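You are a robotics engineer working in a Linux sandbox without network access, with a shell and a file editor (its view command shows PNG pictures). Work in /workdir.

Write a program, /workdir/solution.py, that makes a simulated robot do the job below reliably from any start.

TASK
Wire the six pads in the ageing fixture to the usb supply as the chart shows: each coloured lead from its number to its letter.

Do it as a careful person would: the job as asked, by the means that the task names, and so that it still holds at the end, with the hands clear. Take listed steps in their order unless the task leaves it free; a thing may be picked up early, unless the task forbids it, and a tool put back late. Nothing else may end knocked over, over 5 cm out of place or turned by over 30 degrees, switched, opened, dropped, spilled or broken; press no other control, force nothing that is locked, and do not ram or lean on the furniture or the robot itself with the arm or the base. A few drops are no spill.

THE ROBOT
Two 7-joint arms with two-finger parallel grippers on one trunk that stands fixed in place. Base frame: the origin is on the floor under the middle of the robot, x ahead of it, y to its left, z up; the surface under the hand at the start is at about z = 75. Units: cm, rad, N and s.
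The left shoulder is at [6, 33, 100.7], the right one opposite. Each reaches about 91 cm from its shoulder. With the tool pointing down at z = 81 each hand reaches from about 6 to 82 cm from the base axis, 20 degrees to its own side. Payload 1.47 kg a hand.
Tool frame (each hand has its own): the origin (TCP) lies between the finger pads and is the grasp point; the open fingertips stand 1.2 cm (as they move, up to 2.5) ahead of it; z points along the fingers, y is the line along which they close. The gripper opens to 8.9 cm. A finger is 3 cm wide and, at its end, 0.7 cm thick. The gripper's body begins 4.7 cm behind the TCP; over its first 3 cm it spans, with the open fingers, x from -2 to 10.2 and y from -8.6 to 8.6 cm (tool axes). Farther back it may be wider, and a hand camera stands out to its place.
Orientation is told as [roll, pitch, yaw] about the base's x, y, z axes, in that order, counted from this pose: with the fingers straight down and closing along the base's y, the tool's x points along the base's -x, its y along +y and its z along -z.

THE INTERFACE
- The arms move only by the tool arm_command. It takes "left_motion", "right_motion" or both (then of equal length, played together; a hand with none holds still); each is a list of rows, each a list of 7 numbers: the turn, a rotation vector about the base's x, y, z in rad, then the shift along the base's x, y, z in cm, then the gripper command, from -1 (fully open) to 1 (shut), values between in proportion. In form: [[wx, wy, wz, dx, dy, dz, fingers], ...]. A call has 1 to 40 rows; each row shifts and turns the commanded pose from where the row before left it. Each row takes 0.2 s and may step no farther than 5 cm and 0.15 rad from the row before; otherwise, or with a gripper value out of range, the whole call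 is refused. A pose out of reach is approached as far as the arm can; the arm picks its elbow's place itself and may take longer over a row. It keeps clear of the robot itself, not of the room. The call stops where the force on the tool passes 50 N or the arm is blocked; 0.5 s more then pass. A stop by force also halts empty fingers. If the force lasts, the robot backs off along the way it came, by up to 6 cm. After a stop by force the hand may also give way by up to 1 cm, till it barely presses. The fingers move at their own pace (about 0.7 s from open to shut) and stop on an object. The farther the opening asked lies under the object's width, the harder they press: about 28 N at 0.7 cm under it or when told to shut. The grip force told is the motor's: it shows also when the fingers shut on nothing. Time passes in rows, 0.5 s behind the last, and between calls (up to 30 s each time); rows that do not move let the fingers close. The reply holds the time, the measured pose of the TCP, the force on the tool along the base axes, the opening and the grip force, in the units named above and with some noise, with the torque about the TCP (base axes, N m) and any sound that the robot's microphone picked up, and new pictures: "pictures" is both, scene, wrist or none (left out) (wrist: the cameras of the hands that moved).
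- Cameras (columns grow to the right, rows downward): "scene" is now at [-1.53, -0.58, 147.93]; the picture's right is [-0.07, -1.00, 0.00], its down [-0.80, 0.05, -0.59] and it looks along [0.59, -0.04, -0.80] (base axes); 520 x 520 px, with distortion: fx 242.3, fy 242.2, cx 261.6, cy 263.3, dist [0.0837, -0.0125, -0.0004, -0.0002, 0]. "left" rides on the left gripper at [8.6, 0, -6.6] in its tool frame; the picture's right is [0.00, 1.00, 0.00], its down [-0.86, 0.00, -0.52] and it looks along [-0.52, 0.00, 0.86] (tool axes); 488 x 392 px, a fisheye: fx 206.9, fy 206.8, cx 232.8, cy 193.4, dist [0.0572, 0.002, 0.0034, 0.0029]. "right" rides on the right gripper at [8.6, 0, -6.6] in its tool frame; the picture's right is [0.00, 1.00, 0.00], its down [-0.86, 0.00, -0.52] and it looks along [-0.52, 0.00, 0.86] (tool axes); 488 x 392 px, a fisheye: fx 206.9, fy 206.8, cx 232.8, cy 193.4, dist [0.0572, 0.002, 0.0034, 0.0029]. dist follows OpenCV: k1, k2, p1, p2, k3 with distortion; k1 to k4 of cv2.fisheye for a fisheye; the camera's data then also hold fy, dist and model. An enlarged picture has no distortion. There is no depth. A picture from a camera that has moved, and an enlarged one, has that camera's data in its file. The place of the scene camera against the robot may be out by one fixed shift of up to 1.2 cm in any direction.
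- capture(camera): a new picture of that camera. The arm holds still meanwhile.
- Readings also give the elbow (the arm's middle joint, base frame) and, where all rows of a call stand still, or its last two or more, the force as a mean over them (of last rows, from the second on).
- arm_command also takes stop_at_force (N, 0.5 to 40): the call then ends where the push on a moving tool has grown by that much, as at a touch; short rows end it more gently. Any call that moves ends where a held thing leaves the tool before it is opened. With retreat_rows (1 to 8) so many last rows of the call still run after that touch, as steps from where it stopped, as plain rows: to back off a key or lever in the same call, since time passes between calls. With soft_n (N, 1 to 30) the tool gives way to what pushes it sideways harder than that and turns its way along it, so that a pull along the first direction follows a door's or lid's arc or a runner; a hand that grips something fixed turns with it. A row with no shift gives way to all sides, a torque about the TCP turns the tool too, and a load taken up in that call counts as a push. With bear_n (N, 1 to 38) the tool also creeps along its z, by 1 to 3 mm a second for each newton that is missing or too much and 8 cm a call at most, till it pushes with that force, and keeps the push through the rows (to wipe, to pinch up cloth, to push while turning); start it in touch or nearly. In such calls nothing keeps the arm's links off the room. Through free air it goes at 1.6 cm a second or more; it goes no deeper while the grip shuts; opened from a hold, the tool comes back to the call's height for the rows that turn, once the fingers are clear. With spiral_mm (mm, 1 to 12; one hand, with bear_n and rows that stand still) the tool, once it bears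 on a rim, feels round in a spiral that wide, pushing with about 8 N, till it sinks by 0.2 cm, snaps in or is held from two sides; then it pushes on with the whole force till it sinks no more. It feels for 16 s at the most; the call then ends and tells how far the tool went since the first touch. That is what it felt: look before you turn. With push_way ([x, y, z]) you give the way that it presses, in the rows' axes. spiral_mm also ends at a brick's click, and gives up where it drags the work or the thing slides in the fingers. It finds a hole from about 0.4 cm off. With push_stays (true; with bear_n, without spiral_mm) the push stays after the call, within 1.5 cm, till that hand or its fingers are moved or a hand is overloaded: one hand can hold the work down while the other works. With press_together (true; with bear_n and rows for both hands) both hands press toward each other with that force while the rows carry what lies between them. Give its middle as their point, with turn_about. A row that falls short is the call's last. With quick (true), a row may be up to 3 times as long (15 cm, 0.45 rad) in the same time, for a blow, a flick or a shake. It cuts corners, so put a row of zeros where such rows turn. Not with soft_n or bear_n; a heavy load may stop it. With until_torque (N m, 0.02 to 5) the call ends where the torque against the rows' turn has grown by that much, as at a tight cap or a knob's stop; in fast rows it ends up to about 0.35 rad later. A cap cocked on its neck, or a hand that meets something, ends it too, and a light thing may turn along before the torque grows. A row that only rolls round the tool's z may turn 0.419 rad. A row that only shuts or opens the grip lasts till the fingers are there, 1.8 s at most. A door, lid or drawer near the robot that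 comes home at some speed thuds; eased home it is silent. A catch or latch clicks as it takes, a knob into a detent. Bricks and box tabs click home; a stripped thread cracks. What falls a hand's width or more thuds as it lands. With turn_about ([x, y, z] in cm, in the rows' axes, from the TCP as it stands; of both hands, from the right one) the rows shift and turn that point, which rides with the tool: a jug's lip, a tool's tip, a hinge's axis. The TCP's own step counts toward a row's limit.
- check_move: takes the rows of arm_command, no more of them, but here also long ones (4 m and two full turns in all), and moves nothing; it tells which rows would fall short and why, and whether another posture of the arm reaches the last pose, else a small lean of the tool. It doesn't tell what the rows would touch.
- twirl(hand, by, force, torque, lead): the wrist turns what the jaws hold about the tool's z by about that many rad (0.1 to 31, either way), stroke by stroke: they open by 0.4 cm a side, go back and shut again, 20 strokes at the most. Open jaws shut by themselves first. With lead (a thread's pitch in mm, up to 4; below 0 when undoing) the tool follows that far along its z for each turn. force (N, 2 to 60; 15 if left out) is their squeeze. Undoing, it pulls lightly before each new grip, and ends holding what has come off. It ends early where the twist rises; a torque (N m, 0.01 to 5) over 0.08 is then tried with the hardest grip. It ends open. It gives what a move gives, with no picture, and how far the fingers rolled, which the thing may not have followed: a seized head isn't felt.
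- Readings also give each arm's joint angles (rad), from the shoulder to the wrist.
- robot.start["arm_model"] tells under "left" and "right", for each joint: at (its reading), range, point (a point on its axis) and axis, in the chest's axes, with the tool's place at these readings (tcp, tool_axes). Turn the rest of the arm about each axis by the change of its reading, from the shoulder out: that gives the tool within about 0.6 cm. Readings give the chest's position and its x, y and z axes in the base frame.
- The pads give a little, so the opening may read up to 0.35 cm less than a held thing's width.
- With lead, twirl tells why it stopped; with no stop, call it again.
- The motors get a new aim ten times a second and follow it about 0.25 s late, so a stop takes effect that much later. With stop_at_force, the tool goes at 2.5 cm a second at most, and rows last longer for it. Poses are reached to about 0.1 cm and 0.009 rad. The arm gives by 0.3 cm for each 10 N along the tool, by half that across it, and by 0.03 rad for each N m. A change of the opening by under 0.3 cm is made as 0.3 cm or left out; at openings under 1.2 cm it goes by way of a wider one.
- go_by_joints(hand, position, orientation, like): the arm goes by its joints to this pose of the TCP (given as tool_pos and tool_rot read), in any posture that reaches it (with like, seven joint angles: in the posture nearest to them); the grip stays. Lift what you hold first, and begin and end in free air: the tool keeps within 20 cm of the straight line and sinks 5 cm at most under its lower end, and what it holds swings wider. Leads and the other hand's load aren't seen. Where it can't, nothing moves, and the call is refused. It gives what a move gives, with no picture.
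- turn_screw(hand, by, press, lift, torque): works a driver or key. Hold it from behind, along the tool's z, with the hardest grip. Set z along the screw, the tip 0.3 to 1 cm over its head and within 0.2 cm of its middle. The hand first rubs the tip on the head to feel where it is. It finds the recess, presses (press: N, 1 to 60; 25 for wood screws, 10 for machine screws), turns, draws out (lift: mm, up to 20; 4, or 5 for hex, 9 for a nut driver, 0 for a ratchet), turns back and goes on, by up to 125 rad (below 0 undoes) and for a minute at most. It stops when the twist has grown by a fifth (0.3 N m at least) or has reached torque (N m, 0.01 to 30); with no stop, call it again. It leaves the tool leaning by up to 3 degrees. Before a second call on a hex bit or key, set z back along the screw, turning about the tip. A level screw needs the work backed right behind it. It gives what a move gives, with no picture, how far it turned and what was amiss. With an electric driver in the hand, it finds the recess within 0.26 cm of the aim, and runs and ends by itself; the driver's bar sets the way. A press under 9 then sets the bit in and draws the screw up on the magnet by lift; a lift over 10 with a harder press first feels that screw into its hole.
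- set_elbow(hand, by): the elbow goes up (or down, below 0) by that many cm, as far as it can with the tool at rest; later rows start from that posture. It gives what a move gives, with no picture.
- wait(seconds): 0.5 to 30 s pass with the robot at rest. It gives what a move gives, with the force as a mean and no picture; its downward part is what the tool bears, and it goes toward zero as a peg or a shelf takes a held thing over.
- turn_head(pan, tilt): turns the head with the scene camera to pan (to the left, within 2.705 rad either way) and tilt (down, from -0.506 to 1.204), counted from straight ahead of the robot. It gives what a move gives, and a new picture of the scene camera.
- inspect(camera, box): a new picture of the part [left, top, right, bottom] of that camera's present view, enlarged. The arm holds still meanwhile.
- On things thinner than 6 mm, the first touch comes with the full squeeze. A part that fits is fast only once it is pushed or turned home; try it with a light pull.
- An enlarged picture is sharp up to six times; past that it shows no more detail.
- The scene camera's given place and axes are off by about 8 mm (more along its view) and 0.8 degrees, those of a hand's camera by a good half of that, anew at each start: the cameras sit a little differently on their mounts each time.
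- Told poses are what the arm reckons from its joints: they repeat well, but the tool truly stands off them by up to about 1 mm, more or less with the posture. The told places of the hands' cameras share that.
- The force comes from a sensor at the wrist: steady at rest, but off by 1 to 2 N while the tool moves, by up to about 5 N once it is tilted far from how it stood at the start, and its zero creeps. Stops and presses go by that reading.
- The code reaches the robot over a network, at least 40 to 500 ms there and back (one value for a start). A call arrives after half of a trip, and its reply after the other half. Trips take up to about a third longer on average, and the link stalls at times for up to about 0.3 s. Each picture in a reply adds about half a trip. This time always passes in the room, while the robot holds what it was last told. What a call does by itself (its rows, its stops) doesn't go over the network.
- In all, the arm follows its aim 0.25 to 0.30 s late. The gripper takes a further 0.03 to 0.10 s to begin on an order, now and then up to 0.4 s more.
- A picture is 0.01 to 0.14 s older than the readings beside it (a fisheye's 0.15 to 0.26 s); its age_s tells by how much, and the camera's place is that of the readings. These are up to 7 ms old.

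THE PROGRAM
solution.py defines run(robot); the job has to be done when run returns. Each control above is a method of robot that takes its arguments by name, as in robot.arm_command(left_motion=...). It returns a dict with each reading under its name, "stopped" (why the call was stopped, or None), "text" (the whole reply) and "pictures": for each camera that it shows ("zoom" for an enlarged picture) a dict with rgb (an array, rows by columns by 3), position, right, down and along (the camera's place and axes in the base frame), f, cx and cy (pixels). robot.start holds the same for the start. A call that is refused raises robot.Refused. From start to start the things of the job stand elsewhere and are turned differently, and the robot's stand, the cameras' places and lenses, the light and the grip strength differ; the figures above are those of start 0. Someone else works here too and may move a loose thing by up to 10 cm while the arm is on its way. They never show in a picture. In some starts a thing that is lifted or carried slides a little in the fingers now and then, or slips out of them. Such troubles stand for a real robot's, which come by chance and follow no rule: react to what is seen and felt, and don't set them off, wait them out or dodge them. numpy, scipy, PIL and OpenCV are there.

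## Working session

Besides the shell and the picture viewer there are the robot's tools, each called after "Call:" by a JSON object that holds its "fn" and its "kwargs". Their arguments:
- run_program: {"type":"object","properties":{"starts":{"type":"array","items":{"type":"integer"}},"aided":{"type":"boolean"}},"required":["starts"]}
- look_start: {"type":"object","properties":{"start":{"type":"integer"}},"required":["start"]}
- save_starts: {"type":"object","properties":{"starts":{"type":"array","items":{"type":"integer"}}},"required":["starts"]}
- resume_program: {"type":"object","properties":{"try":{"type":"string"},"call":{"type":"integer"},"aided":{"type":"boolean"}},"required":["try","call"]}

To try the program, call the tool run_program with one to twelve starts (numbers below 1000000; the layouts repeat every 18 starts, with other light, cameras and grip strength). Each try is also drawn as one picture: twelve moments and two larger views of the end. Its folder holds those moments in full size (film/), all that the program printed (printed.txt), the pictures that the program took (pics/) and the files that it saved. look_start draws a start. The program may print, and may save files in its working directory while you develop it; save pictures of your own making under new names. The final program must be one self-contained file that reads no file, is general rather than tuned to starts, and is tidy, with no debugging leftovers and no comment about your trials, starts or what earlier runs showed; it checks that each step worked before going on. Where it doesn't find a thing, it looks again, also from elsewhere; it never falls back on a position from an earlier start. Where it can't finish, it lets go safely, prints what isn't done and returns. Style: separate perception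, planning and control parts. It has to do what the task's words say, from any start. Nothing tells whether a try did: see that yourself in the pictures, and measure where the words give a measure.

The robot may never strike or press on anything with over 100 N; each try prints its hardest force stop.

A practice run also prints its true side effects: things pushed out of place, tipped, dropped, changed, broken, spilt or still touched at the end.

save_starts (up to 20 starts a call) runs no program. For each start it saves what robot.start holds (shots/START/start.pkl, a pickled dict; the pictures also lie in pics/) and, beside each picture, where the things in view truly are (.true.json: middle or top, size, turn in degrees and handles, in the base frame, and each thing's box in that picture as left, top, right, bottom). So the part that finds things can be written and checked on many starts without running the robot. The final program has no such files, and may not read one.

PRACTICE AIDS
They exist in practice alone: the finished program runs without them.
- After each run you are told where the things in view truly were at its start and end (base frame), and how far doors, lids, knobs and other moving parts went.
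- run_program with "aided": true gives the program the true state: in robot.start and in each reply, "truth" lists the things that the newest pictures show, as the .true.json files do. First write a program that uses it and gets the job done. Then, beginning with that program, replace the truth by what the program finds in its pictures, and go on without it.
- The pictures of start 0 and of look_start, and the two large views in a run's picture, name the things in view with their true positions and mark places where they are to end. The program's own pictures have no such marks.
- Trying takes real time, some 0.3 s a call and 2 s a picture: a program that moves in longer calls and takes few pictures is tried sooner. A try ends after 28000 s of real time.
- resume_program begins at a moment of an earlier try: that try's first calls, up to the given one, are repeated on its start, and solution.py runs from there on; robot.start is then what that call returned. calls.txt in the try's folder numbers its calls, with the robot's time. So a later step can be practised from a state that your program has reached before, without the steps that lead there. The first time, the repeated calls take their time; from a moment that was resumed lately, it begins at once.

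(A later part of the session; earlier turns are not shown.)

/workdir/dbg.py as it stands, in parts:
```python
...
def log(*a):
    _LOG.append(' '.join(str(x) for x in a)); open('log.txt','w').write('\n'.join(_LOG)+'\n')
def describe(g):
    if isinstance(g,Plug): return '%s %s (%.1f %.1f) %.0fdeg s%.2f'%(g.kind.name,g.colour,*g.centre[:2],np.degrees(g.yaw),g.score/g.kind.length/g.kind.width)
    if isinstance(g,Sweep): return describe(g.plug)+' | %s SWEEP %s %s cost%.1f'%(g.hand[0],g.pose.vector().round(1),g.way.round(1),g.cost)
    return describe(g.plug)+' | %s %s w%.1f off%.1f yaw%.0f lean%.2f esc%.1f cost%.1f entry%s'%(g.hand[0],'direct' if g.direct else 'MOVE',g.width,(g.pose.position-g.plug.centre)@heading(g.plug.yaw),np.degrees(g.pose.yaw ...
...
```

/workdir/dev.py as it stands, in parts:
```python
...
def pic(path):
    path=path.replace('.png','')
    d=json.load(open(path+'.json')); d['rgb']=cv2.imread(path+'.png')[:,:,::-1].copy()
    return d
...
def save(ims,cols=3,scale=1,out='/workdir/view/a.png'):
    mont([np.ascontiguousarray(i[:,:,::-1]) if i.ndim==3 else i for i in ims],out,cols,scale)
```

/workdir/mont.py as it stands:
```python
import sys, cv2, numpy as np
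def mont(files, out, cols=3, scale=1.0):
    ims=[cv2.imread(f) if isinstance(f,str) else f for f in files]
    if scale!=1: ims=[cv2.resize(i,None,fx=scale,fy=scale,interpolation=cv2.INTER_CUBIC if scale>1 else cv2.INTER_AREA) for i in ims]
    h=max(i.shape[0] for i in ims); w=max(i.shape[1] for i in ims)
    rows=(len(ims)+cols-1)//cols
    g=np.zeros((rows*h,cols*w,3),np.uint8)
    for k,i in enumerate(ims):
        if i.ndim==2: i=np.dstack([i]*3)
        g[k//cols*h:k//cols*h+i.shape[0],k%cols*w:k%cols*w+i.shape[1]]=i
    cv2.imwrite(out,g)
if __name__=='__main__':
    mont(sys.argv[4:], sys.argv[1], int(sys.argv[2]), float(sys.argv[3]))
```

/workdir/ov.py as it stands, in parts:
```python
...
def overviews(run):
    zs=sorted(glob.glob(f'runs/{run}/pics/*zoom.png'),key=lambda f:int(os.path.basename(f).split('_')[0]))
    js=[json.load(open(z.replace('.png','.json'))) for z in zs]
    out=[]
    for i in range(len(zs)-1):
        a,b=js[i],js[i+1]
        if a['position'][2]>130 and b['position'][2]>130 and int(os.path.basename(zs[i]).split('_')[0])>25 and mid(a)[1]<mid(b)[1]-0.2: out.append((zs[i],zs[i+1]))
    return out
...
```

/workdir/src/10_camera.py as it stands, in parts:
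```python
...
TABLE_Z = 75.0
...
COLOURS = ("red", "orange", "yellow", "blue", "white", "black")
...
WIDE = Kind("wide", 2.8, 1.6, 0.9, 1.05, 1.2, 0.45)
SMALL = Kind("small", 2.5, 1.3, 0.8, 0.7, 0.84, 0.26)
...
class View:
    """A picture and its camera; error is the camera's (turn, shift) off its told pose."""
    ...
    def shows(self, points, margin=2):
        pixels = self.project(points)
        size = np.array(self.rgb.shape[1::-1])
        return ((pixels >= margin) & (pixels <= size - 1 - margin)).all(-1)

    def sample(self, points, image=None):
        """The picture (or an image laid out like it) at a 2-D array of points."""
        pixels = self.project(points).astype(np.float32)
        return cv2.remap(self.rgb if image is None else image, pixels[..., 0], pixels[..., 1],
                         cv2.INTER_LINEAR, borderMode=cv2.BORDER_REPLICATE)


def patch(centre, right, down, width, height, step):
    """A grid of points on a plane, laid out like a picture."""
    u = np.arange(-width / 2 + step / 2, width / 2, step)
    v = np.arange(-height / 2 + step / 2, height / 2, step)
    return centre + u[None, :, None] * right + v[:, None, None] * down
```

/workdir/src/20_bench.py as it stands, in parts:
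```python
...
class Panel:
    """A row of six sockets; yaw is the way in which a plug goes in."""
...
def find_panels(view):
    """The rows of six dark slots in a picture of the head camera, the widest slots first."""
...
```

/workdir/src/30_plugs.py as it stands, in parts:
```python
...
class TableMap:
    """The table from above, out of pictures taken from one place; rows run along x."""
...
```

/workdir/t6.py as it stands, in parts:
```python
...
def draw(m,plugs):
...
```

```bash
cd /workdir && cat dev.py sm.py ov.py t7.py t6.py; ls runs/018_start15 runs/018_start15/film; ls survey | head -30
```

```text
import json, glob, os, re, cv2, numpy as np
from mont import mont
_src=''.join(open(f).read() for f in sorted(glob.glob('/workdir/src/*.py')))
exec(compile(_src,'solution_all','exec'))
def pic(path):
    path=path.replace('.png','')
    d=json.load(open(path+'.json')); d['rgb']=cv2.imread(path+'.png')[:,:,::-1].copy()
    return d
def truth(i):
    th={}
    for c in ['scene','left','right']:
        for t in json.load(open(f'/workdir/shots/{i}/pics/000_{c}.true.json'))['things']: th[t['name']]=t
    return th
def save(ims,cols=3,scale=1,out='/workdir/view/a.png'):
    mont([np.ascontiguousarray(i[:,:,::-1]) if i.ndim==3 else i for i in ims],out,cols,scale)
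import sys,re
def summarize(run,lo=0,hi=99):
    L=open(f'runs/{run}/log.txt').read().split('\n'); acts=[]
    for l in L:
        if re.match(r'\d+ seated',l): acts.append([l])
        elif acts: acts[-1].append(l)
    for i,a in enumerate(acts):
        if not lo<=i<=hi: continue
        h=a[0].split(); plan=next((l[7:] for l in a if l.startswith('  plan')),None)
        d=(plan or ' '.join(h[5:])); d=re.sub(r' cost\S+| \[\]$|entry\[ ?-?0\. +-?0\. +-?0\.\]|entry$| lean0.00| esc0.0| w1\.[36]| off-0\.[567]|direct |deg','',d); d=re.sub(r'SWEEP \[.*','SWEEP',d); d=re.sub(r' +',' ',d)
        o=[]; last=None
        for l in a[1:]:
            w=l.split()
            if not w: continue
            if w[0]=='close' and not plan: o.append('close:'+l[8:60])
            elif w[0]=='down' and abs(float(w[1]))>0.1: o.append('dn'+w[1])
            elif w[0] in('grip','high'): o.append(w[0][0]+l.split(' w ')[1].split()[0])
            elif w[0]=='touch': o.append('t'+w[1]+('' if w[2]=='True' else '!'))
            elif w[0]=='probe': o.append('p')
            elif w[0]=='bear':
                if 'snap' in l: o.append('S'+w[1])
                elif w[1]=='24': o.append('JAM')
                elif w[1]=='-2.5': o.append(re.sub(r' +',' ',l[l.index('['):l.index(']')+1]))
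            elif w[0]=='carried' and 'stopped' in l: o.append('SNAG'+re.search(r'F (\[.*?\])',l).group(1))
            elif w[0]=='carried' and float(l.split(' w ')[1].split()[0])<0.2: o.append('LOST')
            elif w[0]=='laid': v=eval(re.search(r'\[.*?\]',l).group(0)); o.append('laid(%.0f %.0f %.2f)'%(v[0],v[1],v[2]-77.55))
            elif w[0]=='!!': o.append('!!'+l[l.index('['):][:34])
            elif w[0] in('OUT','toppled','swept','entry'): o.append(' '.join(w[:3 if w[0]=='OUT' else 1]))
            elif w[0].startswith('*'): o.append(l.strip())
        s=' '.join(o); s=re.sub(r'(p )(p )+',lambda m:'p*%d '%(len(m.group(0))//2),s)
        print(i,h[0],'%s+%s'%(h[2],h[4]),d,'=>',s)
if __name__=='__main__':
    summarize(sys.argv[1],*map(int,sys.argv[2:]))
from dev import *
import sys
def mid(j): return View({**j,'rgb':None}).rays(np.array([260.,260.]))
def overviews(run):
    zs=sorted(glob.glob(f'runs/{run}/pics/*zoom.png'),key=lambda f:int(os.path.basename(f).split('_')[0]))
    js=[json.load(open(z.replace('.png','.json'))) for z in zs]
    out=[]
    for i in range(len(zs)-1):
        a,b=js[i],js[i+1]
        if a['position'][2]>130 and b['position'][2]>130 and int(os.path.basename(zs[i]).split('_')[0])>25 and mid(a)[1]<mid(b)[1]-0.2: out.append((zs[i],zs[i+1]))
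    return out
def render(pair,step,size=(66,33)):
    vs=[View(pic(z)) for z in pair]
    c=np.mean([v.on_plane(np.array([260.,260.]),np.array([0,0,75.])) for v in vs],0)
    P=patch(np.array([c[0]+4,c[1],75.5]),np.array([0,-1.,0]),np.array([-1.,0,0]),*size,step)
    out=np.zeros(P.shape,np.uint8)
    for v in vs:
        m=v.shows(P); out[m]=v.sample(P)[m]
    return out
if __name__=='__main__':
    if os.path.exists('view/a.png'): os.remove('view/a.png')
    o=overviews(sys.argv[1]); print(len(o))
    idx=[int(a) for a in sys.argv[2:]] or range(len(o))
    n=len(idx); cols=1 if n==1 else 2 if n<=6 else 3; step=66/(1500/cols) if n>1 else 0.07
    ims=[]
    for i in idx:
        im=render(o[i],step); cv2.putText(im,str(i),(4,18),0,0.6,(255,255,0),2); ims.append(im)
    if os.path.exists('view/a.png'): os.remove('view/a.png')
    save(ims,cols,1)
from dev import *
import sys,time
exec(open('dbg.py').read())
for i in map(int,sys.argv[1:]):
    vs=[View(pic(z)) for z in sorted(glob.glob(f'survey/{i}/*zoom.png'))]
    ps=find_panels(vs[0]); mid=(ps[0].centre+ps[1].centre)/2
    m=TableMap(vs,ps,mid-[16,0,0],(40,90),0.08)
    wiring={(c,k):j for k,o in ((WIDE,'red yellow blue white black orange'),(SMALL,'yellow red white blue orange black')) for j,c in enumerate(o.split())}
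    b=Bench(ps,wiring)
    plugs=[p for c in COLOURS for p in m.plugs(c,(WIDE,SMALL))]
    t=time.time(); out=[]
    for n in range(12):
        g=plan_next(m,plugs,b,[])
        if n==0: dt=time.time()-t
        if g is None: out.append('NONE'); break
        out.append('%s%s:%s%s%s'%(g.plug.kind.name[0],g.plug.colour[:3],g.hand[0],'S' if isinstance(g,Sweep) else ('' if g.direct else 'M')+('c' if g.width==CORD else ''),'' if not g.pose.roll else '%.2f'%g.pose.roll))
        plugs=[p for p in plugs if p is not g.plug]
        if isinstance(g,Grip) and g.direct: b.seated.add((g.plug.colour,g.plug.kind))
    print(i,'%.1fs'%dt,' '.join(out))
from dev import *
import sys,time
def draw(m,plugs):
    im=np.clip(m.rgb*255,0,255).astype(np.uint8).copy()
    im[~m.table]//=2
    for p in plugs:
        for mid,l,w,h in p.parts():
            c=[p.centre+heading(p.yaw)*(mid+a*l/2)+across(p.yaw)*b*w/2 for a,b in((1,1),(1,-1),(-1,-1),(-1,1))]
            px=((np.array(c)[:,:2]-m.points[0,0,:2])/m.step)[:,::-1]
            cv2.polylines(im,[np.int32(px*16)],True,(255,0,255) if p.kind is WIDE else (0,255,0),1,cv2.LINE_AA,4)
    return im[::-1,::-1]
if __name__=='__main__':
  ims=[]
  for i in map(int,sys.argv[1:]):
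    th=truth(i); vs=[View(pic(z)) for z in sorted(glob.glob(f'survey/{i}/*zoom.png'))]
    ps=find_panels(vs[0]); mid=(ps[0].centre+ps[1].centre)/2
    t=time.time()
    m=TableMap(vs,ps,mid-[16,0,0],(40,90),0.08)
    plugs=[p for c in COLOURS for p in m.plugs(c,(WIDE,SMALL))]
    err=np.array([[*(p.centre-th[n]['centre'])[:2],np.degrees(wrap(p.yaw-np.radians(th[n]['yaw']+90)))] for p in plugs for n in [f'{p.kind.name} {p.colour} plug'] if n in th])
    med=np.median(err,0); dev=np.abs(err-med).max(0)
    gaps=sorted(round(float(min(q.distance(p.centre) for q in ps)),1) for p in plugs)[:3]
    print(i,len(plugs),'%.1fs'%(time.time()-t),med.round(2),dev.round(2),'minscore %.2f'%min(p.score/p.kind.length/p.kind.width for p in plugs),gaps)
    ims.append(draw(m,plugs))
  save(ims[:4],2,0.75)
runs/018_start15:
calls.txt
film
film.png
log.txt
pics
printed.txt
solution.py

runs/018_start15/film:
00_0s.png
01_37s.png
02_81s.png
03_123s.png
04_182s.png
05_257s.png
06_361s.png
07_529s.png
08_732s.png
09_857s.png
10_1009s.png
11_1135s.png
0
1
10
11
12
13
14
15
16
17
2
3
4
5
6
7
8
9
```

View /workdir/start0/pics/000_scene.png

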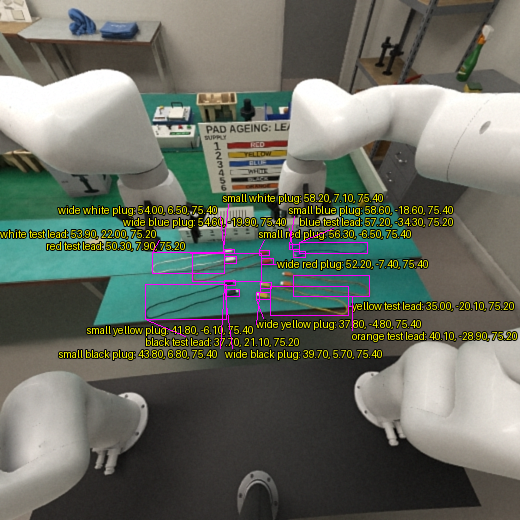

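```bash
cd /workdir && python3 sm.py 018_start8; python3 ov.py 018_start8 0 2 4 6 8 10 12 14 16
```

```text
0 45 0+11 small blue (53.8 -9.3) 102 s1.37 | l MOVE off0.5 yaw102 lean-0.17  => dn0.20 g1.37 laid(39 -12 0.48)
1 90 0+11 small red (55.0 2.4) -101 s1.40 | r MOVE off-1.8 yaw-101 lean0.17  => g1.37 laid(46 6 0.31)
2 127 0+11 small white (53.2 19.4) -82 s1.20 | l w1.3 yaw278 lean0.17 esc2.5 entry[-2.2 0. 0.4] => dn-0.12 g1.37 SNAG[0.2, 0.1, -0.1] laid(45 15 0.10)
3 177 0+11 wide orange (42.3 -2.7) 92 s1.33 | l w1.6 yaw92  => g1.65 t-0.13 p S19 [0.91 0.11 0.04]
4 226 1+10 wide white (48.8 18.7) -71 s1.34 | l w1.6 yaw289 entry[ 0. -1.6 0.9] => g1.65 t-0.11 p S19 [ 0.94 -0.05 0.03]
5 289 2+9 small white (43.1 14.0) -144 s1.41 | r w1.3 yaw-144 entry[-0. -1.6 0.8] => g1.29 t0.37 p S19 [ 0.67 0.03 -0.03]
6 350 3+8 small orange (46.1 -2.0) 105 s1.46 | r w1.3 yaw-255 entry[0. 3. 0.8] => dn0.20 g1.32 t0.23 p*11 S19 [ 0.65 -0.02 -0.43]
7 476 4+7 wide blue (49.8 -10.2) 103 s1.16 | l w1.6 off-0.9 yaw103 esc2.5 entry[-0. 1.6 0.9] => g1.65 t-0.08 p S19 [ 0.88 -0.05 0.05]
8 543 5+5 small blue (37.2 -10.1) -170 s1.36 | r w1.3 yaw-170  => g1.29 t0.30 p S19 [ 0.65 -0.01 0.01]
9 593 6+5 small red (49.7 -6.7) -137 s1.13 | r w1.3 yaw-137 entry[-2.2 -0. 0.4] => dn0.22 g0.31
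10 624 6+5 wide black (34.7 14.0) -104 s1.26 | r w1.6 yaw-104  => g1.65 t0.26 p S19 [ 0.91 -0.01 0.04]
11 678 7+4 small yellow (36.4 -5.4) 66 s1.40 | l w1.3 yaw66  => g1.32 t-0.18 p*10 S19 [ 0.69 0.09 -0.05]
12 778 8+3 wide yellow (32.4 -3.5) 55 s1.36 | l w1.6 yaw55  => g1.65 t-0.09 p S20 [0.89 0.04 0.1 ]
13 840 9+2 wide red (49.7 3.7) -117 s1.15 | l w1.6 off-1.2 yaw243 esc2.5 entry[-0. 1.6 0.9] => g1.65 t-0.03 p*5 S19 [ 0.91 -0.11 -0.18]
14 926 10+1 small red (53.6 -0.1) -118 s1.24 | l SWEEP => dn-0.27 swept
15 949 10+1 small red (50.2 0.3) -114 s1.29 | r MOVE off1.1 yaw-114 esc2.5 entry[0. 1.6 0.8] => entry
16 966 10+1 small red (50.2 0.2) -115 s1.22 | r w1.3 off-1.1 yaw-115 esc2.5 entry[-0. 1.6 0.8] => entry
17 984 10+1 small red (50.2 0.1) -116 s1.26 | r MOVE off1.0 yaw-116 esc2.5 entry[-0. 1.6 0.8] => entry
18 1001 10+1 small red (50.3 0.2) -116 s1.17 | r w1.3 off-1.1 yaw-116 esc2.5 entry[-3.6 0. 0.4] => !!['pop'] None dn0.29 g1.29 t-0.82 p t1.07 p*13 laid(44 -1 1.33) OUT yellow small
20
```

View /workdir/view/a.png

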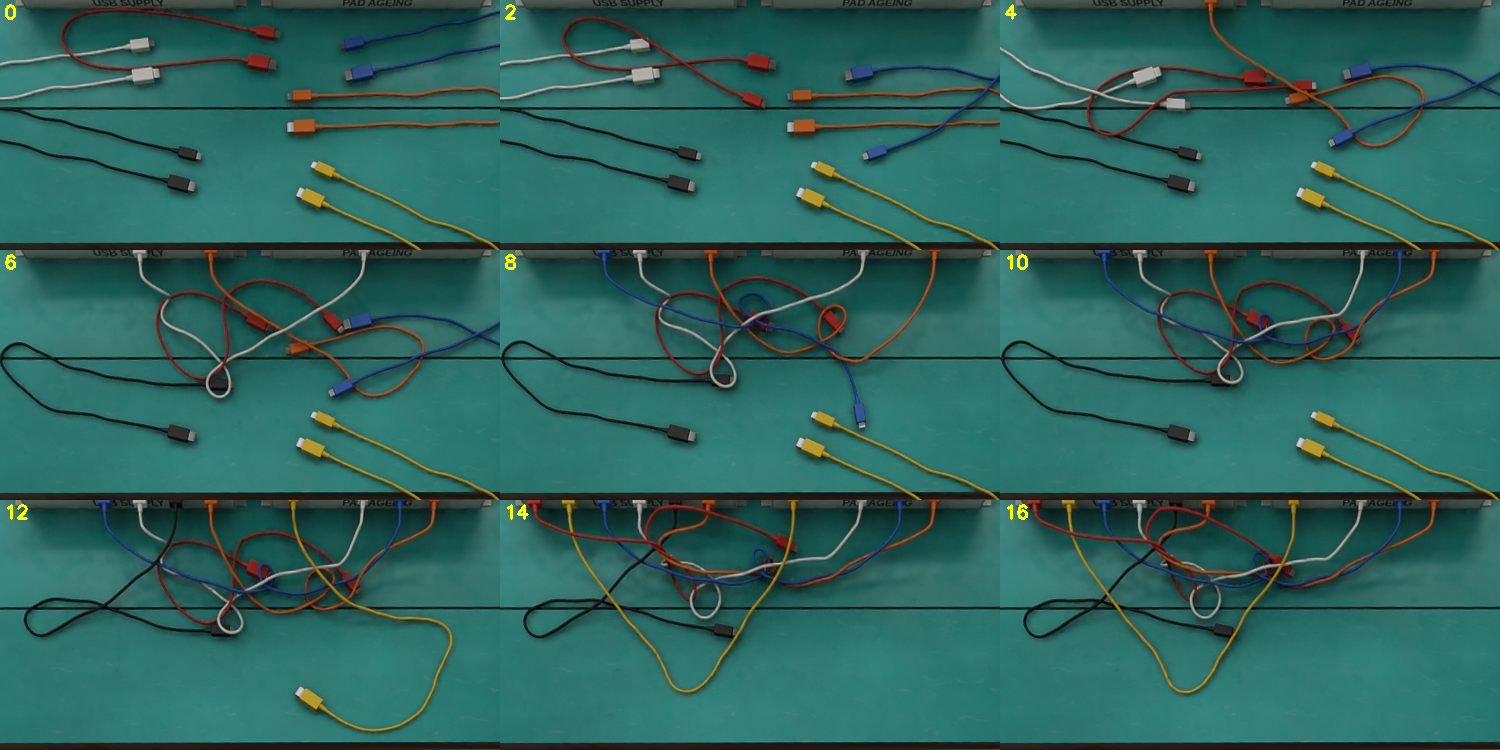

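```bash
cd /workdir && cat > lay.py <<'E'
from dev import *
import sys
def table(i,step=0.08):
    vs=[View(pic(z)) for z in sorted(glob.glob(f'survey/{i}/*zoom.png'))]
    ps=find_panels(vs[0]); mid=(ps[0].centre+ps[1].centre)/2
    return vs,ps,mid
if __name__=='__main__':
    ims=[]
    for i in map(int,sys.argv[1:]):
        vs,ps,mid=table(i)
        P=patch(np.array([mid[0]-14,mid[1],75.5]),np.array([0,-1.,0]),np.array([-1.,0,0]),90,38,0.18)
        out=np.zeros(P.shape,np.uint8)
        for v in vs:
            m=v.shows(P); out[m]=v.sample(P)[m]
        cv2.putText(out,'%d (%.0f %.0f)'%(i,mid[0],mid[1]),(4,18),0,0.6,(255,255,0),2)
        ims.append(out)
    save(ims,3,1)
E
python3 lay.py $(seq 0 17)
```

```text
(no output)
```

View /workdir/view/a.png

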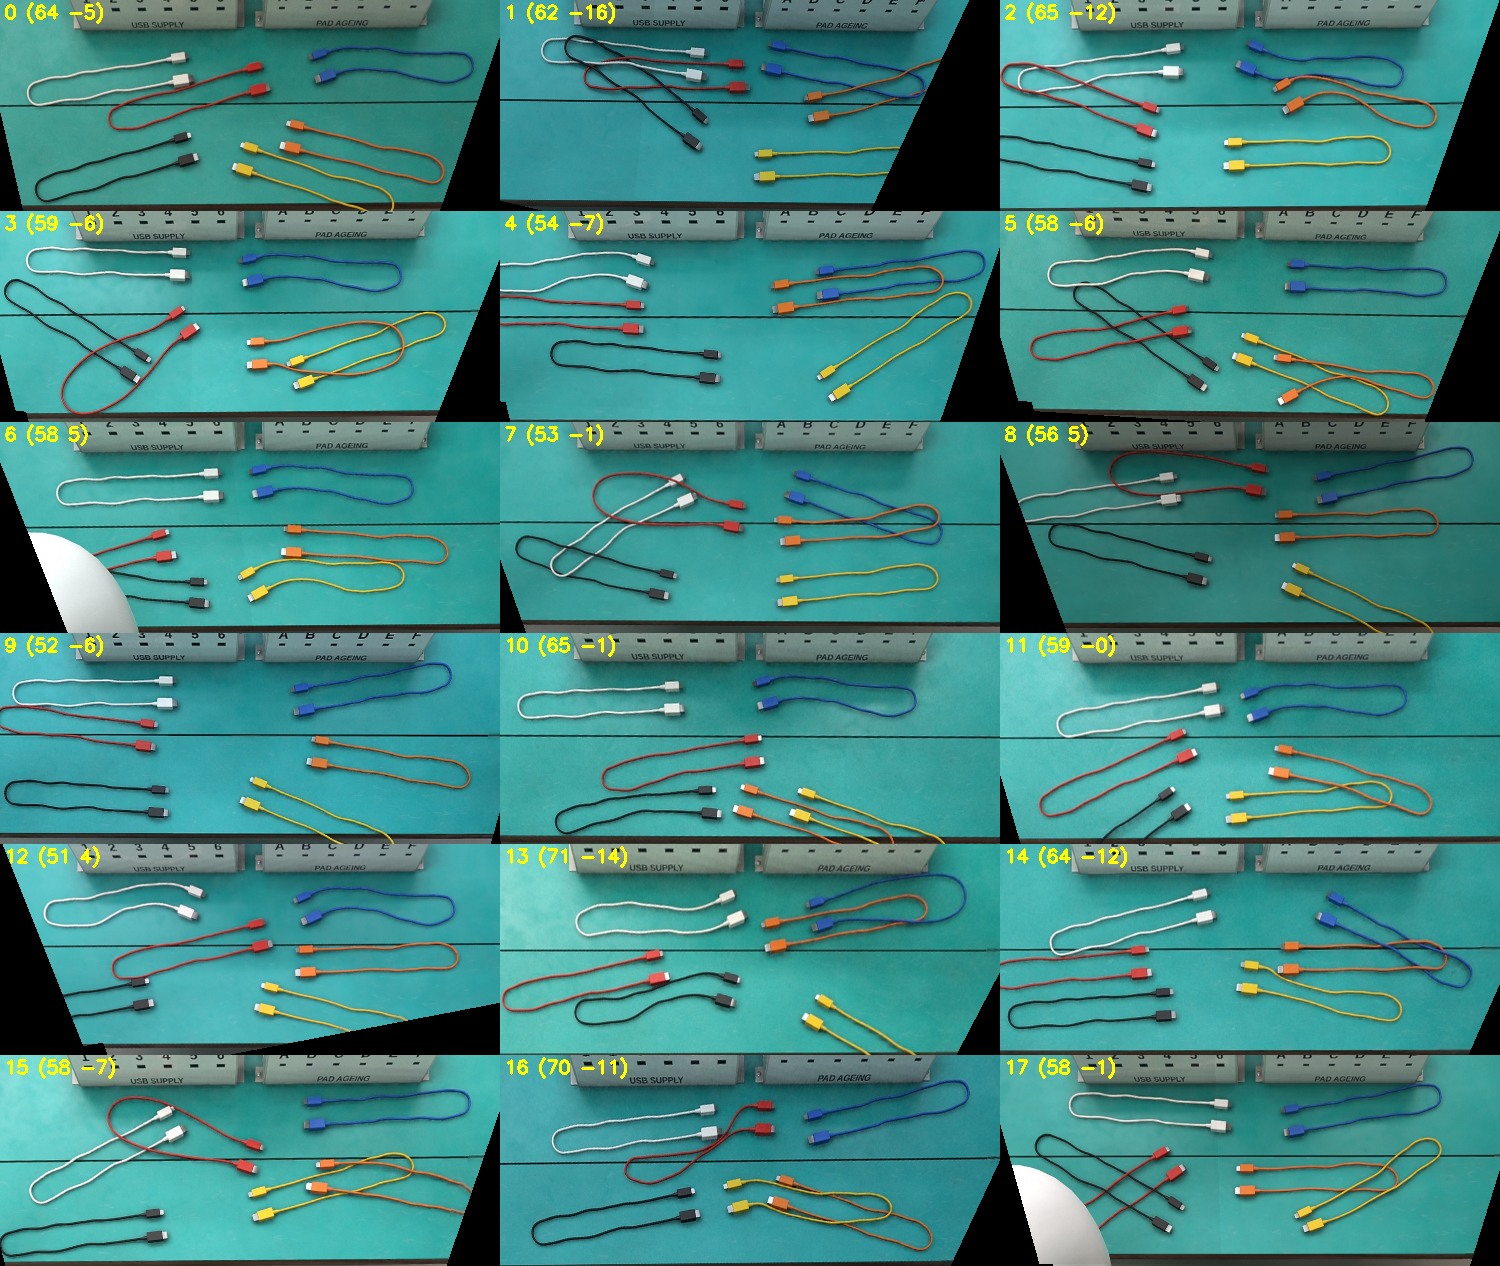

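```bash
cd /workdir && nproc && (for i in $(seq 0 17); do echo $i; done | xargs -P 6 -n 1 python3 t7.py | sort -n)
```

```text
2
0 3.0s sblu:r-0.17 swhi:r0.17 wblu:rM sred:r wred:l wwhi:l sora:r wora:l syel:r wyel:l wbla:r sbla:r
1 3.1s wblu:r sblu:rS0.50 swhi:r0.17 sred:r wwhi:r wred:l sora:r wora:r wbla:r sbla:r syel:r wyel:l
2 3.2s wwhi:rM swhi:rS0.50 wblu:l sblu:rS0.50 sora:r wora:r wred:l sred:r syel:r wyel:l wbla:r sbla:r
3 3.0s sblu:r-0.17 wwhi:rM0.09 swhi:rS0.50 wblu:l sred:r wred:l wora:l sora:r wbla:r sbla:r syel:l wyel:l
4 3.1s wwhi:rM swhi:rS0.50 sblu:r-0.17 wblu:l sora:r wora:l wred:l sred:r wbla:r sbla:r syel:l wyel:l
5 3.1s sblu:r-0.17 wblu:l wwhi:r0.09 swhi:lS-0.50 sred:r wred:l syel:l wyel:l wbla:r sbla:r sora:r wora:l
6 3.0s wwhi:l swhi:rS0.50 sblu:lM-0.17 wblu:l sora:r wora:l wred:l sred:r syel:l wyel:l wbla:r sbla:r
7 3.1s sblu:l-0.17 swhi:r0.09 wblu:l wwhi:r sora:r sred:r wred:l wora:l syel:l wyel:l wbla:r sbla:r
8 3.0s sred:rM0.17 swhi:rM0.17 sblu:lM-0.17 wred:l sora:r wora:l wblu:l wwhi:l syel:l wyel:l wbla:r sbla:r
9 3.2s sblu:r-0.17 wwhi:rM swhi:lS-0.50 wblu:l sora:r wora:l wred:l sred:r syel:l wyel:l wbla:r sbla:r
10 3.3s swhi:lM0.17 sblu:lM-0.17 wwhi:l wblu:l sred:r wred:l syel:l wora:l sora:r wbla:l sbla:r wyel:l
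11 3.2s swhi:r0.17 sblu:r wblu:l wwhi:r sred:r wred:l sora:r wora:l syel:l wyel:l wbla:r sbla:r
12 3.4s wwhi:rM swhi:rS0.50 sblu:lM-0.17 wblu:l sred:r wred:l sora:l wora:l syel:l wyel:l wbla:r sbla:r
13 2.9s sblu:r-0.17 swhi:r0.17 wwhi:rM sora:r wora:r wblu:rM wred:l sred:r wbla:r sbla:r syel:r wyel:rM
14 3.2s sblu:r-0.17 wwhi:r swhi:rS0.50 wblu:r sora:r wora:l syel:r wyel:l wred:l sred:r wbla:r sbla:r
15 3.4s wblu:lM sblu:rS0.50 swhi:r0.17 wwhi:r sred:r wred:l syel:l wyel:l sora:r wora:l wbla:r sbla:r
16 2.9s sblu:r-0.17 swhi:r0.17 wwhi:l sred:rM0.17 wblu:rM wred:rM syel:r wyel:l sora:r wora:r wbla:rM sbla:r
17 3.0s wwhi:r swhi:rS0.50 sblu:lM-0.17 wblu:l sred:r wred:l sora:r wora:l syel:l wyel:l wbla:r sbla:r
```

```bash
cd /workdir && python3 sm.py 018_start0; python3 sm.py 018_start15 0 9
```

```text
0 58 0+12 small white (58.1 7.1) -82 s1.38 | r MOVE yaw-82 lean0.17  => g1.37 laid(46 -0 0.31)
1 111 0+12 small blue (58.5 -18.3) 108 s1.33 | r MOVE yaw-252 lean-0.17  => g1.37 laid(51 -22 0.32)
2 158 0+12 small red (56.3 -6.6) -78 s1.38 | r w1.3 yaw-78  => g1.31 t0.08 p S19 [0.7 0.04 0.04]
3 217 1+11 small blue (50.3 -20.8) 126 s1.38 | r w1.3 yaw-234 entry[-3.6 -0. 0.4] => g1.31 t0.27 p S19 [ 0.65 -0.02 -0.01]
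4 284 2+10 wide blue (54.5 -19.8) 107 s1.38 | r MOVE yaw-253 esc2.5 entry[-2.2 0. 0.4] => g1.63 laid(51 -14 0.14)
5 340 2+10 wide blue (50.7 -13.9) 111 s1.35 | l w1.6 yaw111 esc2.5  => g1.63 t0.09 p S19 [ 0.88 0.03 -0.02]
6 410 3+9 small orange (45.7 -14.2) 76 s1.43 | r w1.3 yaw-284  => g1.31 t0.39 p S19 [ 0.67 -0.02 0.04]
7 483 4+8 wide orange (41.7 -13.6) 84 s1.38 | l w1.6 yaw84  => g1.63 t0.15 p S19 [ 0.93 0. -0.01]
8 544 5+7 wide red (52.4 -7.9) -70 s1.12 | r MOVE off1.2 yaw-70 esc2.5 entry[0. 3. 0.9] => g1.63 laid(47 -10 0.53)
9 587 5+7 wide white (54.3 6.0) -57 s1.18 | r w1.6 yaw-57 esc2.5 entry[ 3.6 -0. 0.4] => dn0.15 g1.63 t0.06 p S19 [0.92 0.05 0.03]
10 646 6+6 small white (47.2 0.9) -103 s1.41 | r w1.3 yaw-103 entry[2.2 0. 0.4] => dn0.19 g1.31 t0.18 p S22 [0.69 0.02 0.06]
11 723 7+5 wide red (49.3 -10.6) -76 s1.14 | l w1.6 yaw284 esc2.5 entry[2.2 0. 0.4] => dn0.17 g1.63 !!['pop'] None t0.23 p JAM t0.21 laid(50 -17 0.44) OUT white small
12 848 6+6 wide red (50.2 -17.1) -132 s1.28 | l w1.6 yaw228 entry[ 3.6 -0. 0.4] => g1.73 t0.26 p JAM t0.17 p JAM laid(45 -17 0.26)
13 1007 6+6 wide red (45.8 -15.3) -178 s1.28 | l w1.6 off-0.9 yaw182  => g1.84 h1.84
14 1040 6+6 small white (45.8 2.5) -73 s1.39 | r w1.3 yaw-73  => g1.31 t0.10 p S19 [ 0.67 0.02 -0.01]
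0 48 0+12 wide blue (50.9 -17.8) 94 s1.37 | l MOVE yaw94  => g1.65 laid(47 -13 0.18)
1 94 0+12 small blue (55.2 -17.4) 98 s1.51 | r SWEEP => dn0.37 swept
2 123 0+12 small white (53.4 9.3) -63 s1.39 | r MOVE yaw-63 lean0.17 esc2.5 entry[-0. -1.6 0.8] => g1.35 laid(40 3 0.30)
3 170 0+12 small blue (51.2 -16.7) 108 s1.37 | r w1.3 yaw-252  => dn-0.11 g1.29 t0.09 p S19 [ 0.64 0.01 -0.05]
4 229 1+11 wide blue (47.0 -12.6) 92 s1.35 | l w1.6 yaw92 entry[-0. -1.6 0.9] => g1.65 t0.17 p S19 [0.9 0.03 0.02]
5 294 2+10 wide white (49.5 7.4) -62 s1.25 | r w1.6 yaw-62 esc2.5 entry[-0. -1.6 0.9] => dn0.51
6 324 2+10 small red (47.5 -6.7) -108 s1.41 | r w1.3 yaw-108 entry[-0. 1.6 0.8] => dn0.16 g1.32 t0.18 p S19 [0.66 0.01 0.05]
7 377 3+9 wide red (43.4 -5.3) -88 s1.35 | l w1.6 yaw272 entry[-0. -1.6 0.9] => g1.65 t0.39 p*2 S20 [ 0.85 -0.01 0.45]
8 459 4+8 wide white (49.8 6.7) -50 s1.20 | r w1.6 off-0.9 yaw-50 esc2.5 entry[-0. -1.6 0.9] => dn0.16 g1.65 t0.15 p S20 [ 0.91 -0.04 0.11]
9 519 5+7 small white (43.4 20.1) 156 s1.39 | r w1.3 yaw-204 entry[ 2.2 -0. 0.4] => g1.53 h0.81 toppled
```

```bash
cd /workdir && awk '/^723/,/^848/' runs/018_start0/log.txt | cut -c1-170 | head -12; grep -n "inspect" runs/018_start0/calls.txt | awk '$0~/ 7[2-9][0-9]\./ || 1' | sed -n '38,46p' | cut -c1-150; ls runs/018_start0/pics | grep zoom.png | sort -n | tr '\n' ' '
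```

```text
723 seated 7 seen 5 wide red (49.6 -10.3) -93deg s0.87 | l direct w1.6 off-0.5 yaw267 lean0.00 esc2.5 cost10.4 entry []
  close ['wide red (49.3 -10.6) -76deg s1.14']
  plan wide red (49.3 -10.6) -76deg s1.14 | l direct w1.6 off-0.5 yaw284 lean0.00 esc2.5 cost3.5 entry[2.2 0.  0.4]
  down 0.17 746s [49.15, -10.11, 77.87, 0.0, 0.0, 4.95] F [1.2, -0.2, 0.2] w 2.32 0.1 stopped in row 4 (left hand): the force on the too
  grip 747s [49.17, -10.07, 77.87, 0.0, 0.0, 4.95] F [1.6, 0.5, -0.1] w 1.63 27.9 
  carried 752s [48.64, -7.59, 83.99, 0.0, 0.0, 4.95] F [1.2, 0.3, -1.0] w 1.63 27.9 
  !! 761.0 arm_command ['pop'] None
  carried 769s [59.64, 21.87, 83.92, 0.0, 0.0, -0.01] F [1.0, 0.2, -1.0] w 1.63 27.9 
  touch 0.23 True
  probe 0 0 [-0.33  0.04  0.06]
  bear 10 [ 0.2  -0.01  0.23] [-5.7 -0.7  0.3] [-0.06  0.32 -0.01] 1.63 ['pop']
  bear 14 [ 0.21 -0.01  0.21] [-14.5   1.5   0.4] [-0.03  0.49  0.1 ] 1.63 ['pop']
287:287 723.7 s inspect
288:288 724.4 s inspect
290:290 735.9 s inspect
315:315 799.7 s inspect
328:328 848.6 s inspect
329:329 849.3 s inspect
331:331 859.5 s inspect
360:360 932.6 s inspect
378:378 966.0 s inspect
004_zoom.png 005_zoom.png 006_zoom.png 007_zoom.png 041_zoom.png 043_zoom.png 046_zoom.png 067_zoom.png 068_zoom.png 071_zoom.png 086_zoom.png 087_zoom.png 091_zoom.png 117_zoom.png 118_zoom.png 121_zoom.png 146_zoom.png 147_zoom.png 150_zoom.png 168_zoom.png 169_zoom.png 172_zoom.png 198_zoom.png 199_zoom.png 202_zoom.png 229_zoom.png 230_zoom.png 232_zoom.png 255_zoom.png 256_zoom.png 258_zoom.png 272_zoom.png 273_zoom.png 276_zoom.png 299_zoom.png 300_zoom.png 302_zoom.png 333_zoom.png 334_zoom.png 337_zoom.png 363_zoom.png 377_zoom.png 378_zoom.png 380_zoom.png 411_zoom.png 430_zoom.png 441_zoom.png 442_zoom.png 444_zoom.png 456_zoom.png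 457_zoom.png 459_zoom.png 486_zoom.png 487_zoom.png 
```

```bash
cd /workdir && python3 mont.py view/a.png 3 1 runs/018_start0/pics/{337,363,380}_zoom.png
```

```text
(no output)
```

View /workdir/view/a.png

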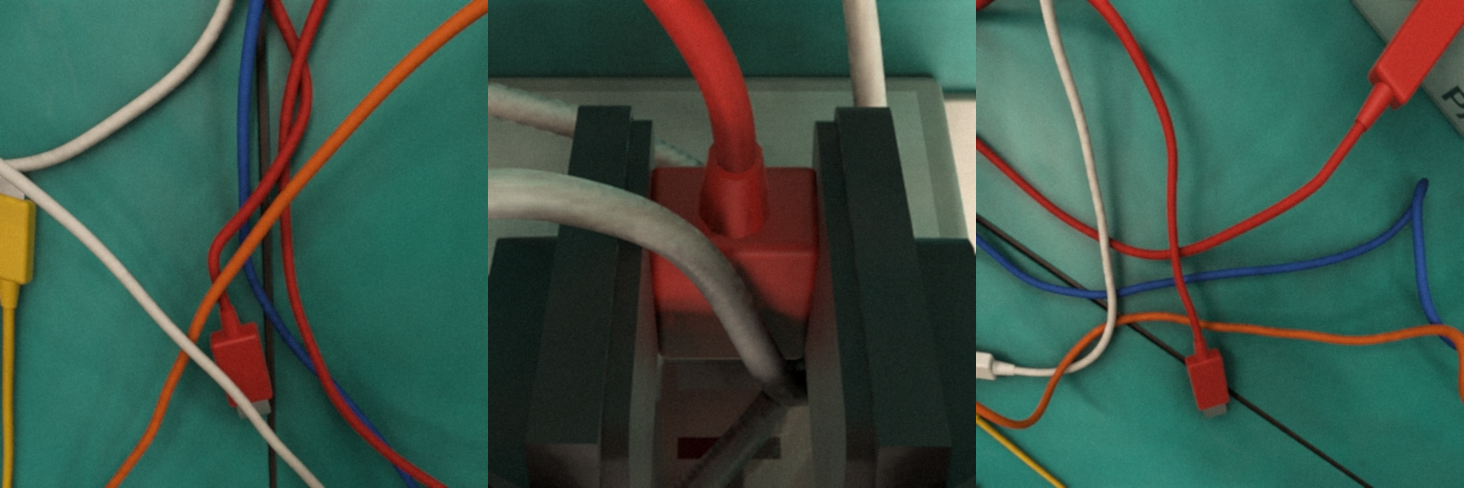

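```bash
cd /workdir
cat > t9.py <<'E'
from dev import *
import sys,ast,time
from ov import overviews
from t6 import draw
def calib(run):
    L=open(f'runs/{run}/log.txt').read().split('\n')
    l=[x for x in L if re.match(r'\[[\d, ]*\] \[\[',x)][0]
    l=re.sub(r'np\.float64\((.*?)\)',r'\1',l)
    ps=[Panel(np.array(p[:3]),p[3]) for p in ast.literal_eval(re.search(r'\[\[.*\]\]',l).group(0))]
    l=[x for x in L if "'scene'" in x][0]
    return ps,{k:np.array(v) for k,v in ast.literal_eval(re.search(r'\{.*\}',l).group(0)).items()}
def omap(run,i):
    ps,err=calib(run)
    vs=[View(pic(z),err['scene']) for z in overviews(run)[i]]
    mid=(ps[0].centre+ps[1].centre)/2*[1,1,0]+[-17,0,TABLE_Z]
    return TableMap(vs,ps,mid,(42,110),0.08),ps
if __name__=='__main__':
    exec(open('dbg.py').read())
    ims=[]
    for i in map(int,sys.argv[2:]):
        m,ps=omap(sys.argv[1],i); t=time.time()
        plugs=[p for c in COLOURS for p in m.plugs(c,(WIDE,SMALL))]
        print(i,'%.1fs'%(time.time()-t),[describe(p) for p in plugs])
        ims.append(draw(m,plugs)); ims.append(np.uint8(np.dstack([m.shares['black'],m.shares['white'],m.shares['metal']])*255)[::-1,::-1])
    save(ims,1 if len(ims)<3 else 2,1 if len(ims)<3 else 0.55)
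E
python3 t9.py 018_start8 14
```

```text
14 0.9s ['wide red (53.6 0.1) -119deg s0.59', 'small red (53.8 17.7) 49deg s0.65']
```

View /workdir/view/a.png

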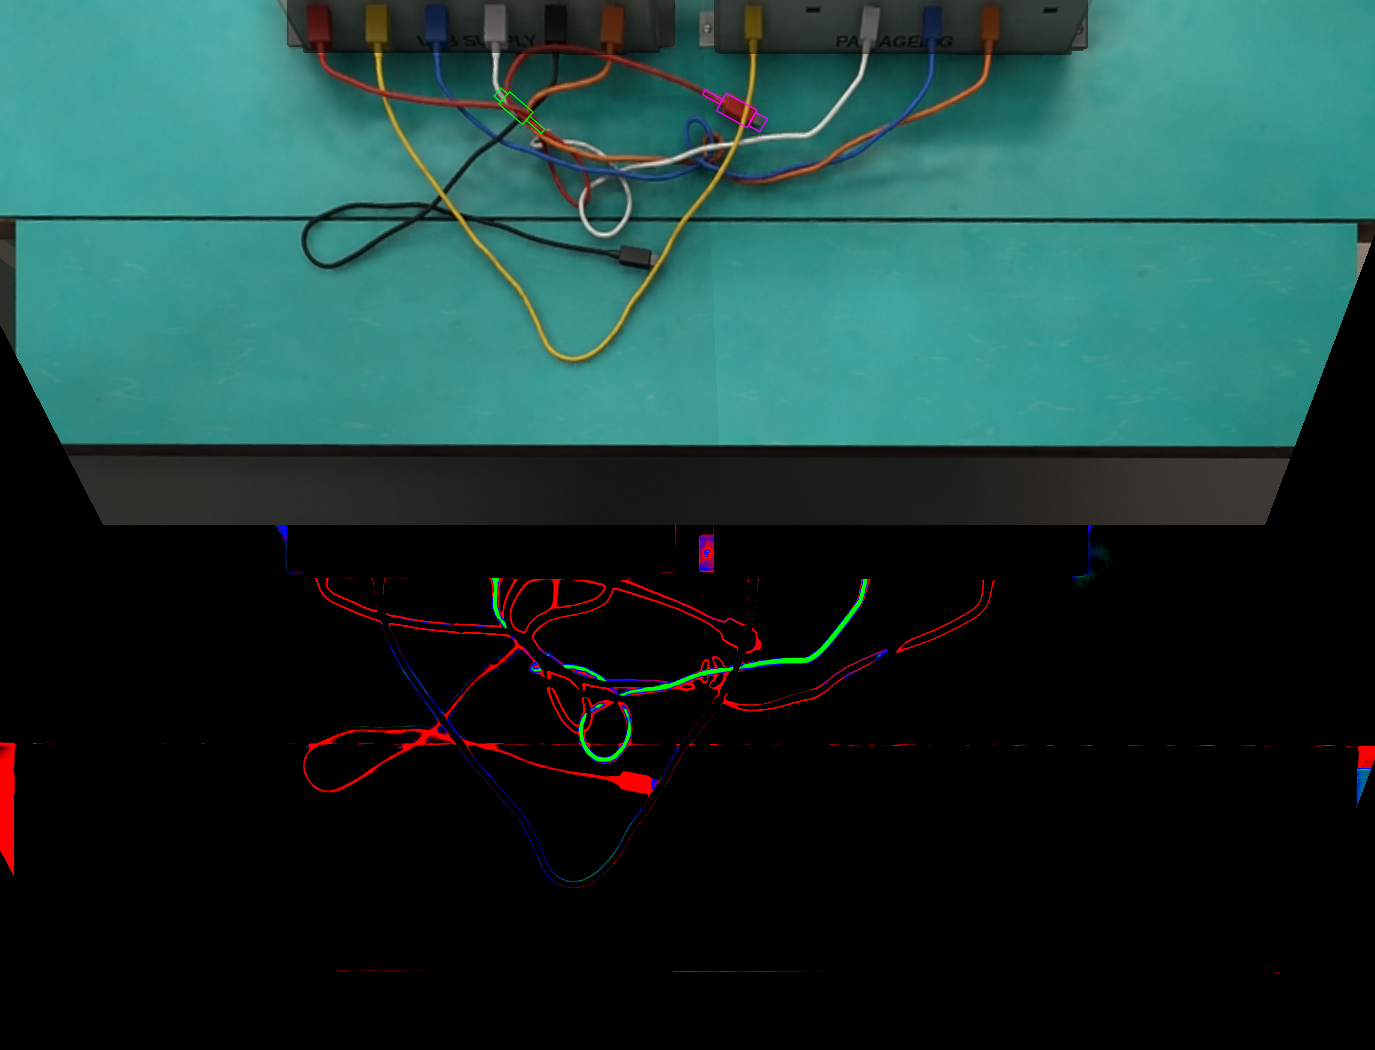

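```bash
cd /workdir && awk '/^127/,/^177/' runs/018_start8/log.txt | cut -c1-200; head -2 runs/018_start8/log.txt | cut -c1-200; grep -h "carried" runs/018_*/log.txt | grep -c stopped; grep -h -c "carried" runs/018_*/log.txt
```

```text
127 seated 0 seen 11 small white (53.5 19.3) -81deg s1.19 | l direct w1.3 off-0.7 yaw279 lean0.17 esc2.5 cost3.9 entry []
  close ['wide white (53.2 19.6) -82deg s0.66', 'small white (53.2 19.4) -82deg s1.20']
  plan small white (53.2 19.4) -82deg s1.20 | l direct w1.3 off-0.7 yaw278 lean0.17 esc2.5 cost1.6 entry[-2.2  0.   0.4]
  down -0.12 149s [52.77, 19.99, 77.63, 0.18, 0.01, 4.85] F [0.6, -0.1, 1.0] w 2.04 0.7 
  grip 150s [52.74, 20.0, 77.59, 0.18, 0.01, 4.85] F [0.5, 0.2, 1.3] w 1.37 27.9 
  carried 155s [51.43, 22.37, 83.91, 0.18, 0.01, 4.85] F [0.4, 0.0, -0.1] w 1.37 27.6 
  carried 157s [48.54, 22.36, 83.97, 0.05, 0.0, 4.84] F [0.2, 0.1, -0.1] w 1.32 27.9 stopped in row 8 (left hand): the force on the too
  lay [45.1 15.1 77.6  0.   0.   4.8]
  carried 162s [45.17, 15.0, 83.98, 0.0, 0.0, 4.84] F [0.6, 0.6, 0.2] w 1.32 27.8 
  laid 167s [45.08, 15.13, 77.65, -0.0, -0.0, 4.84] F [0.0, 0.4, 1.2] w 1.32 27.8 stopped in row 7 (left hand): the force on the too
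177 seated 0 seen 11 wide orange (42.3 -2.7) 91deg s1.61 | l direct w1.6 off-0.6 yaw91 lean0.00 esc0.0 cost0.2 entry []
[6, 4, 6, 5, 5, 5, 4, 4, 6, 3, 3, 4, 6, 4, 6, 5, 5, 5] [[58.48, 20.5, 79.21, np.float64(-0.001)], [58.4, -12.5, 79.21, np.float64(-0.004)]] 0.041 32.513029976400674
[6, 6] {'scene': [0.0129, 0.008, 0.0012, -0.1625, -0.4927, -0.0582], 'left': [-0.0021, -0.0062, -0.0038, 0.428, 0.0952, 0.9827], 'right': [0.0002, -0.0068, 0.0035, 0.5937, 0.0877, 0.9785]} 0.010778312
1
30
22
18
30
```

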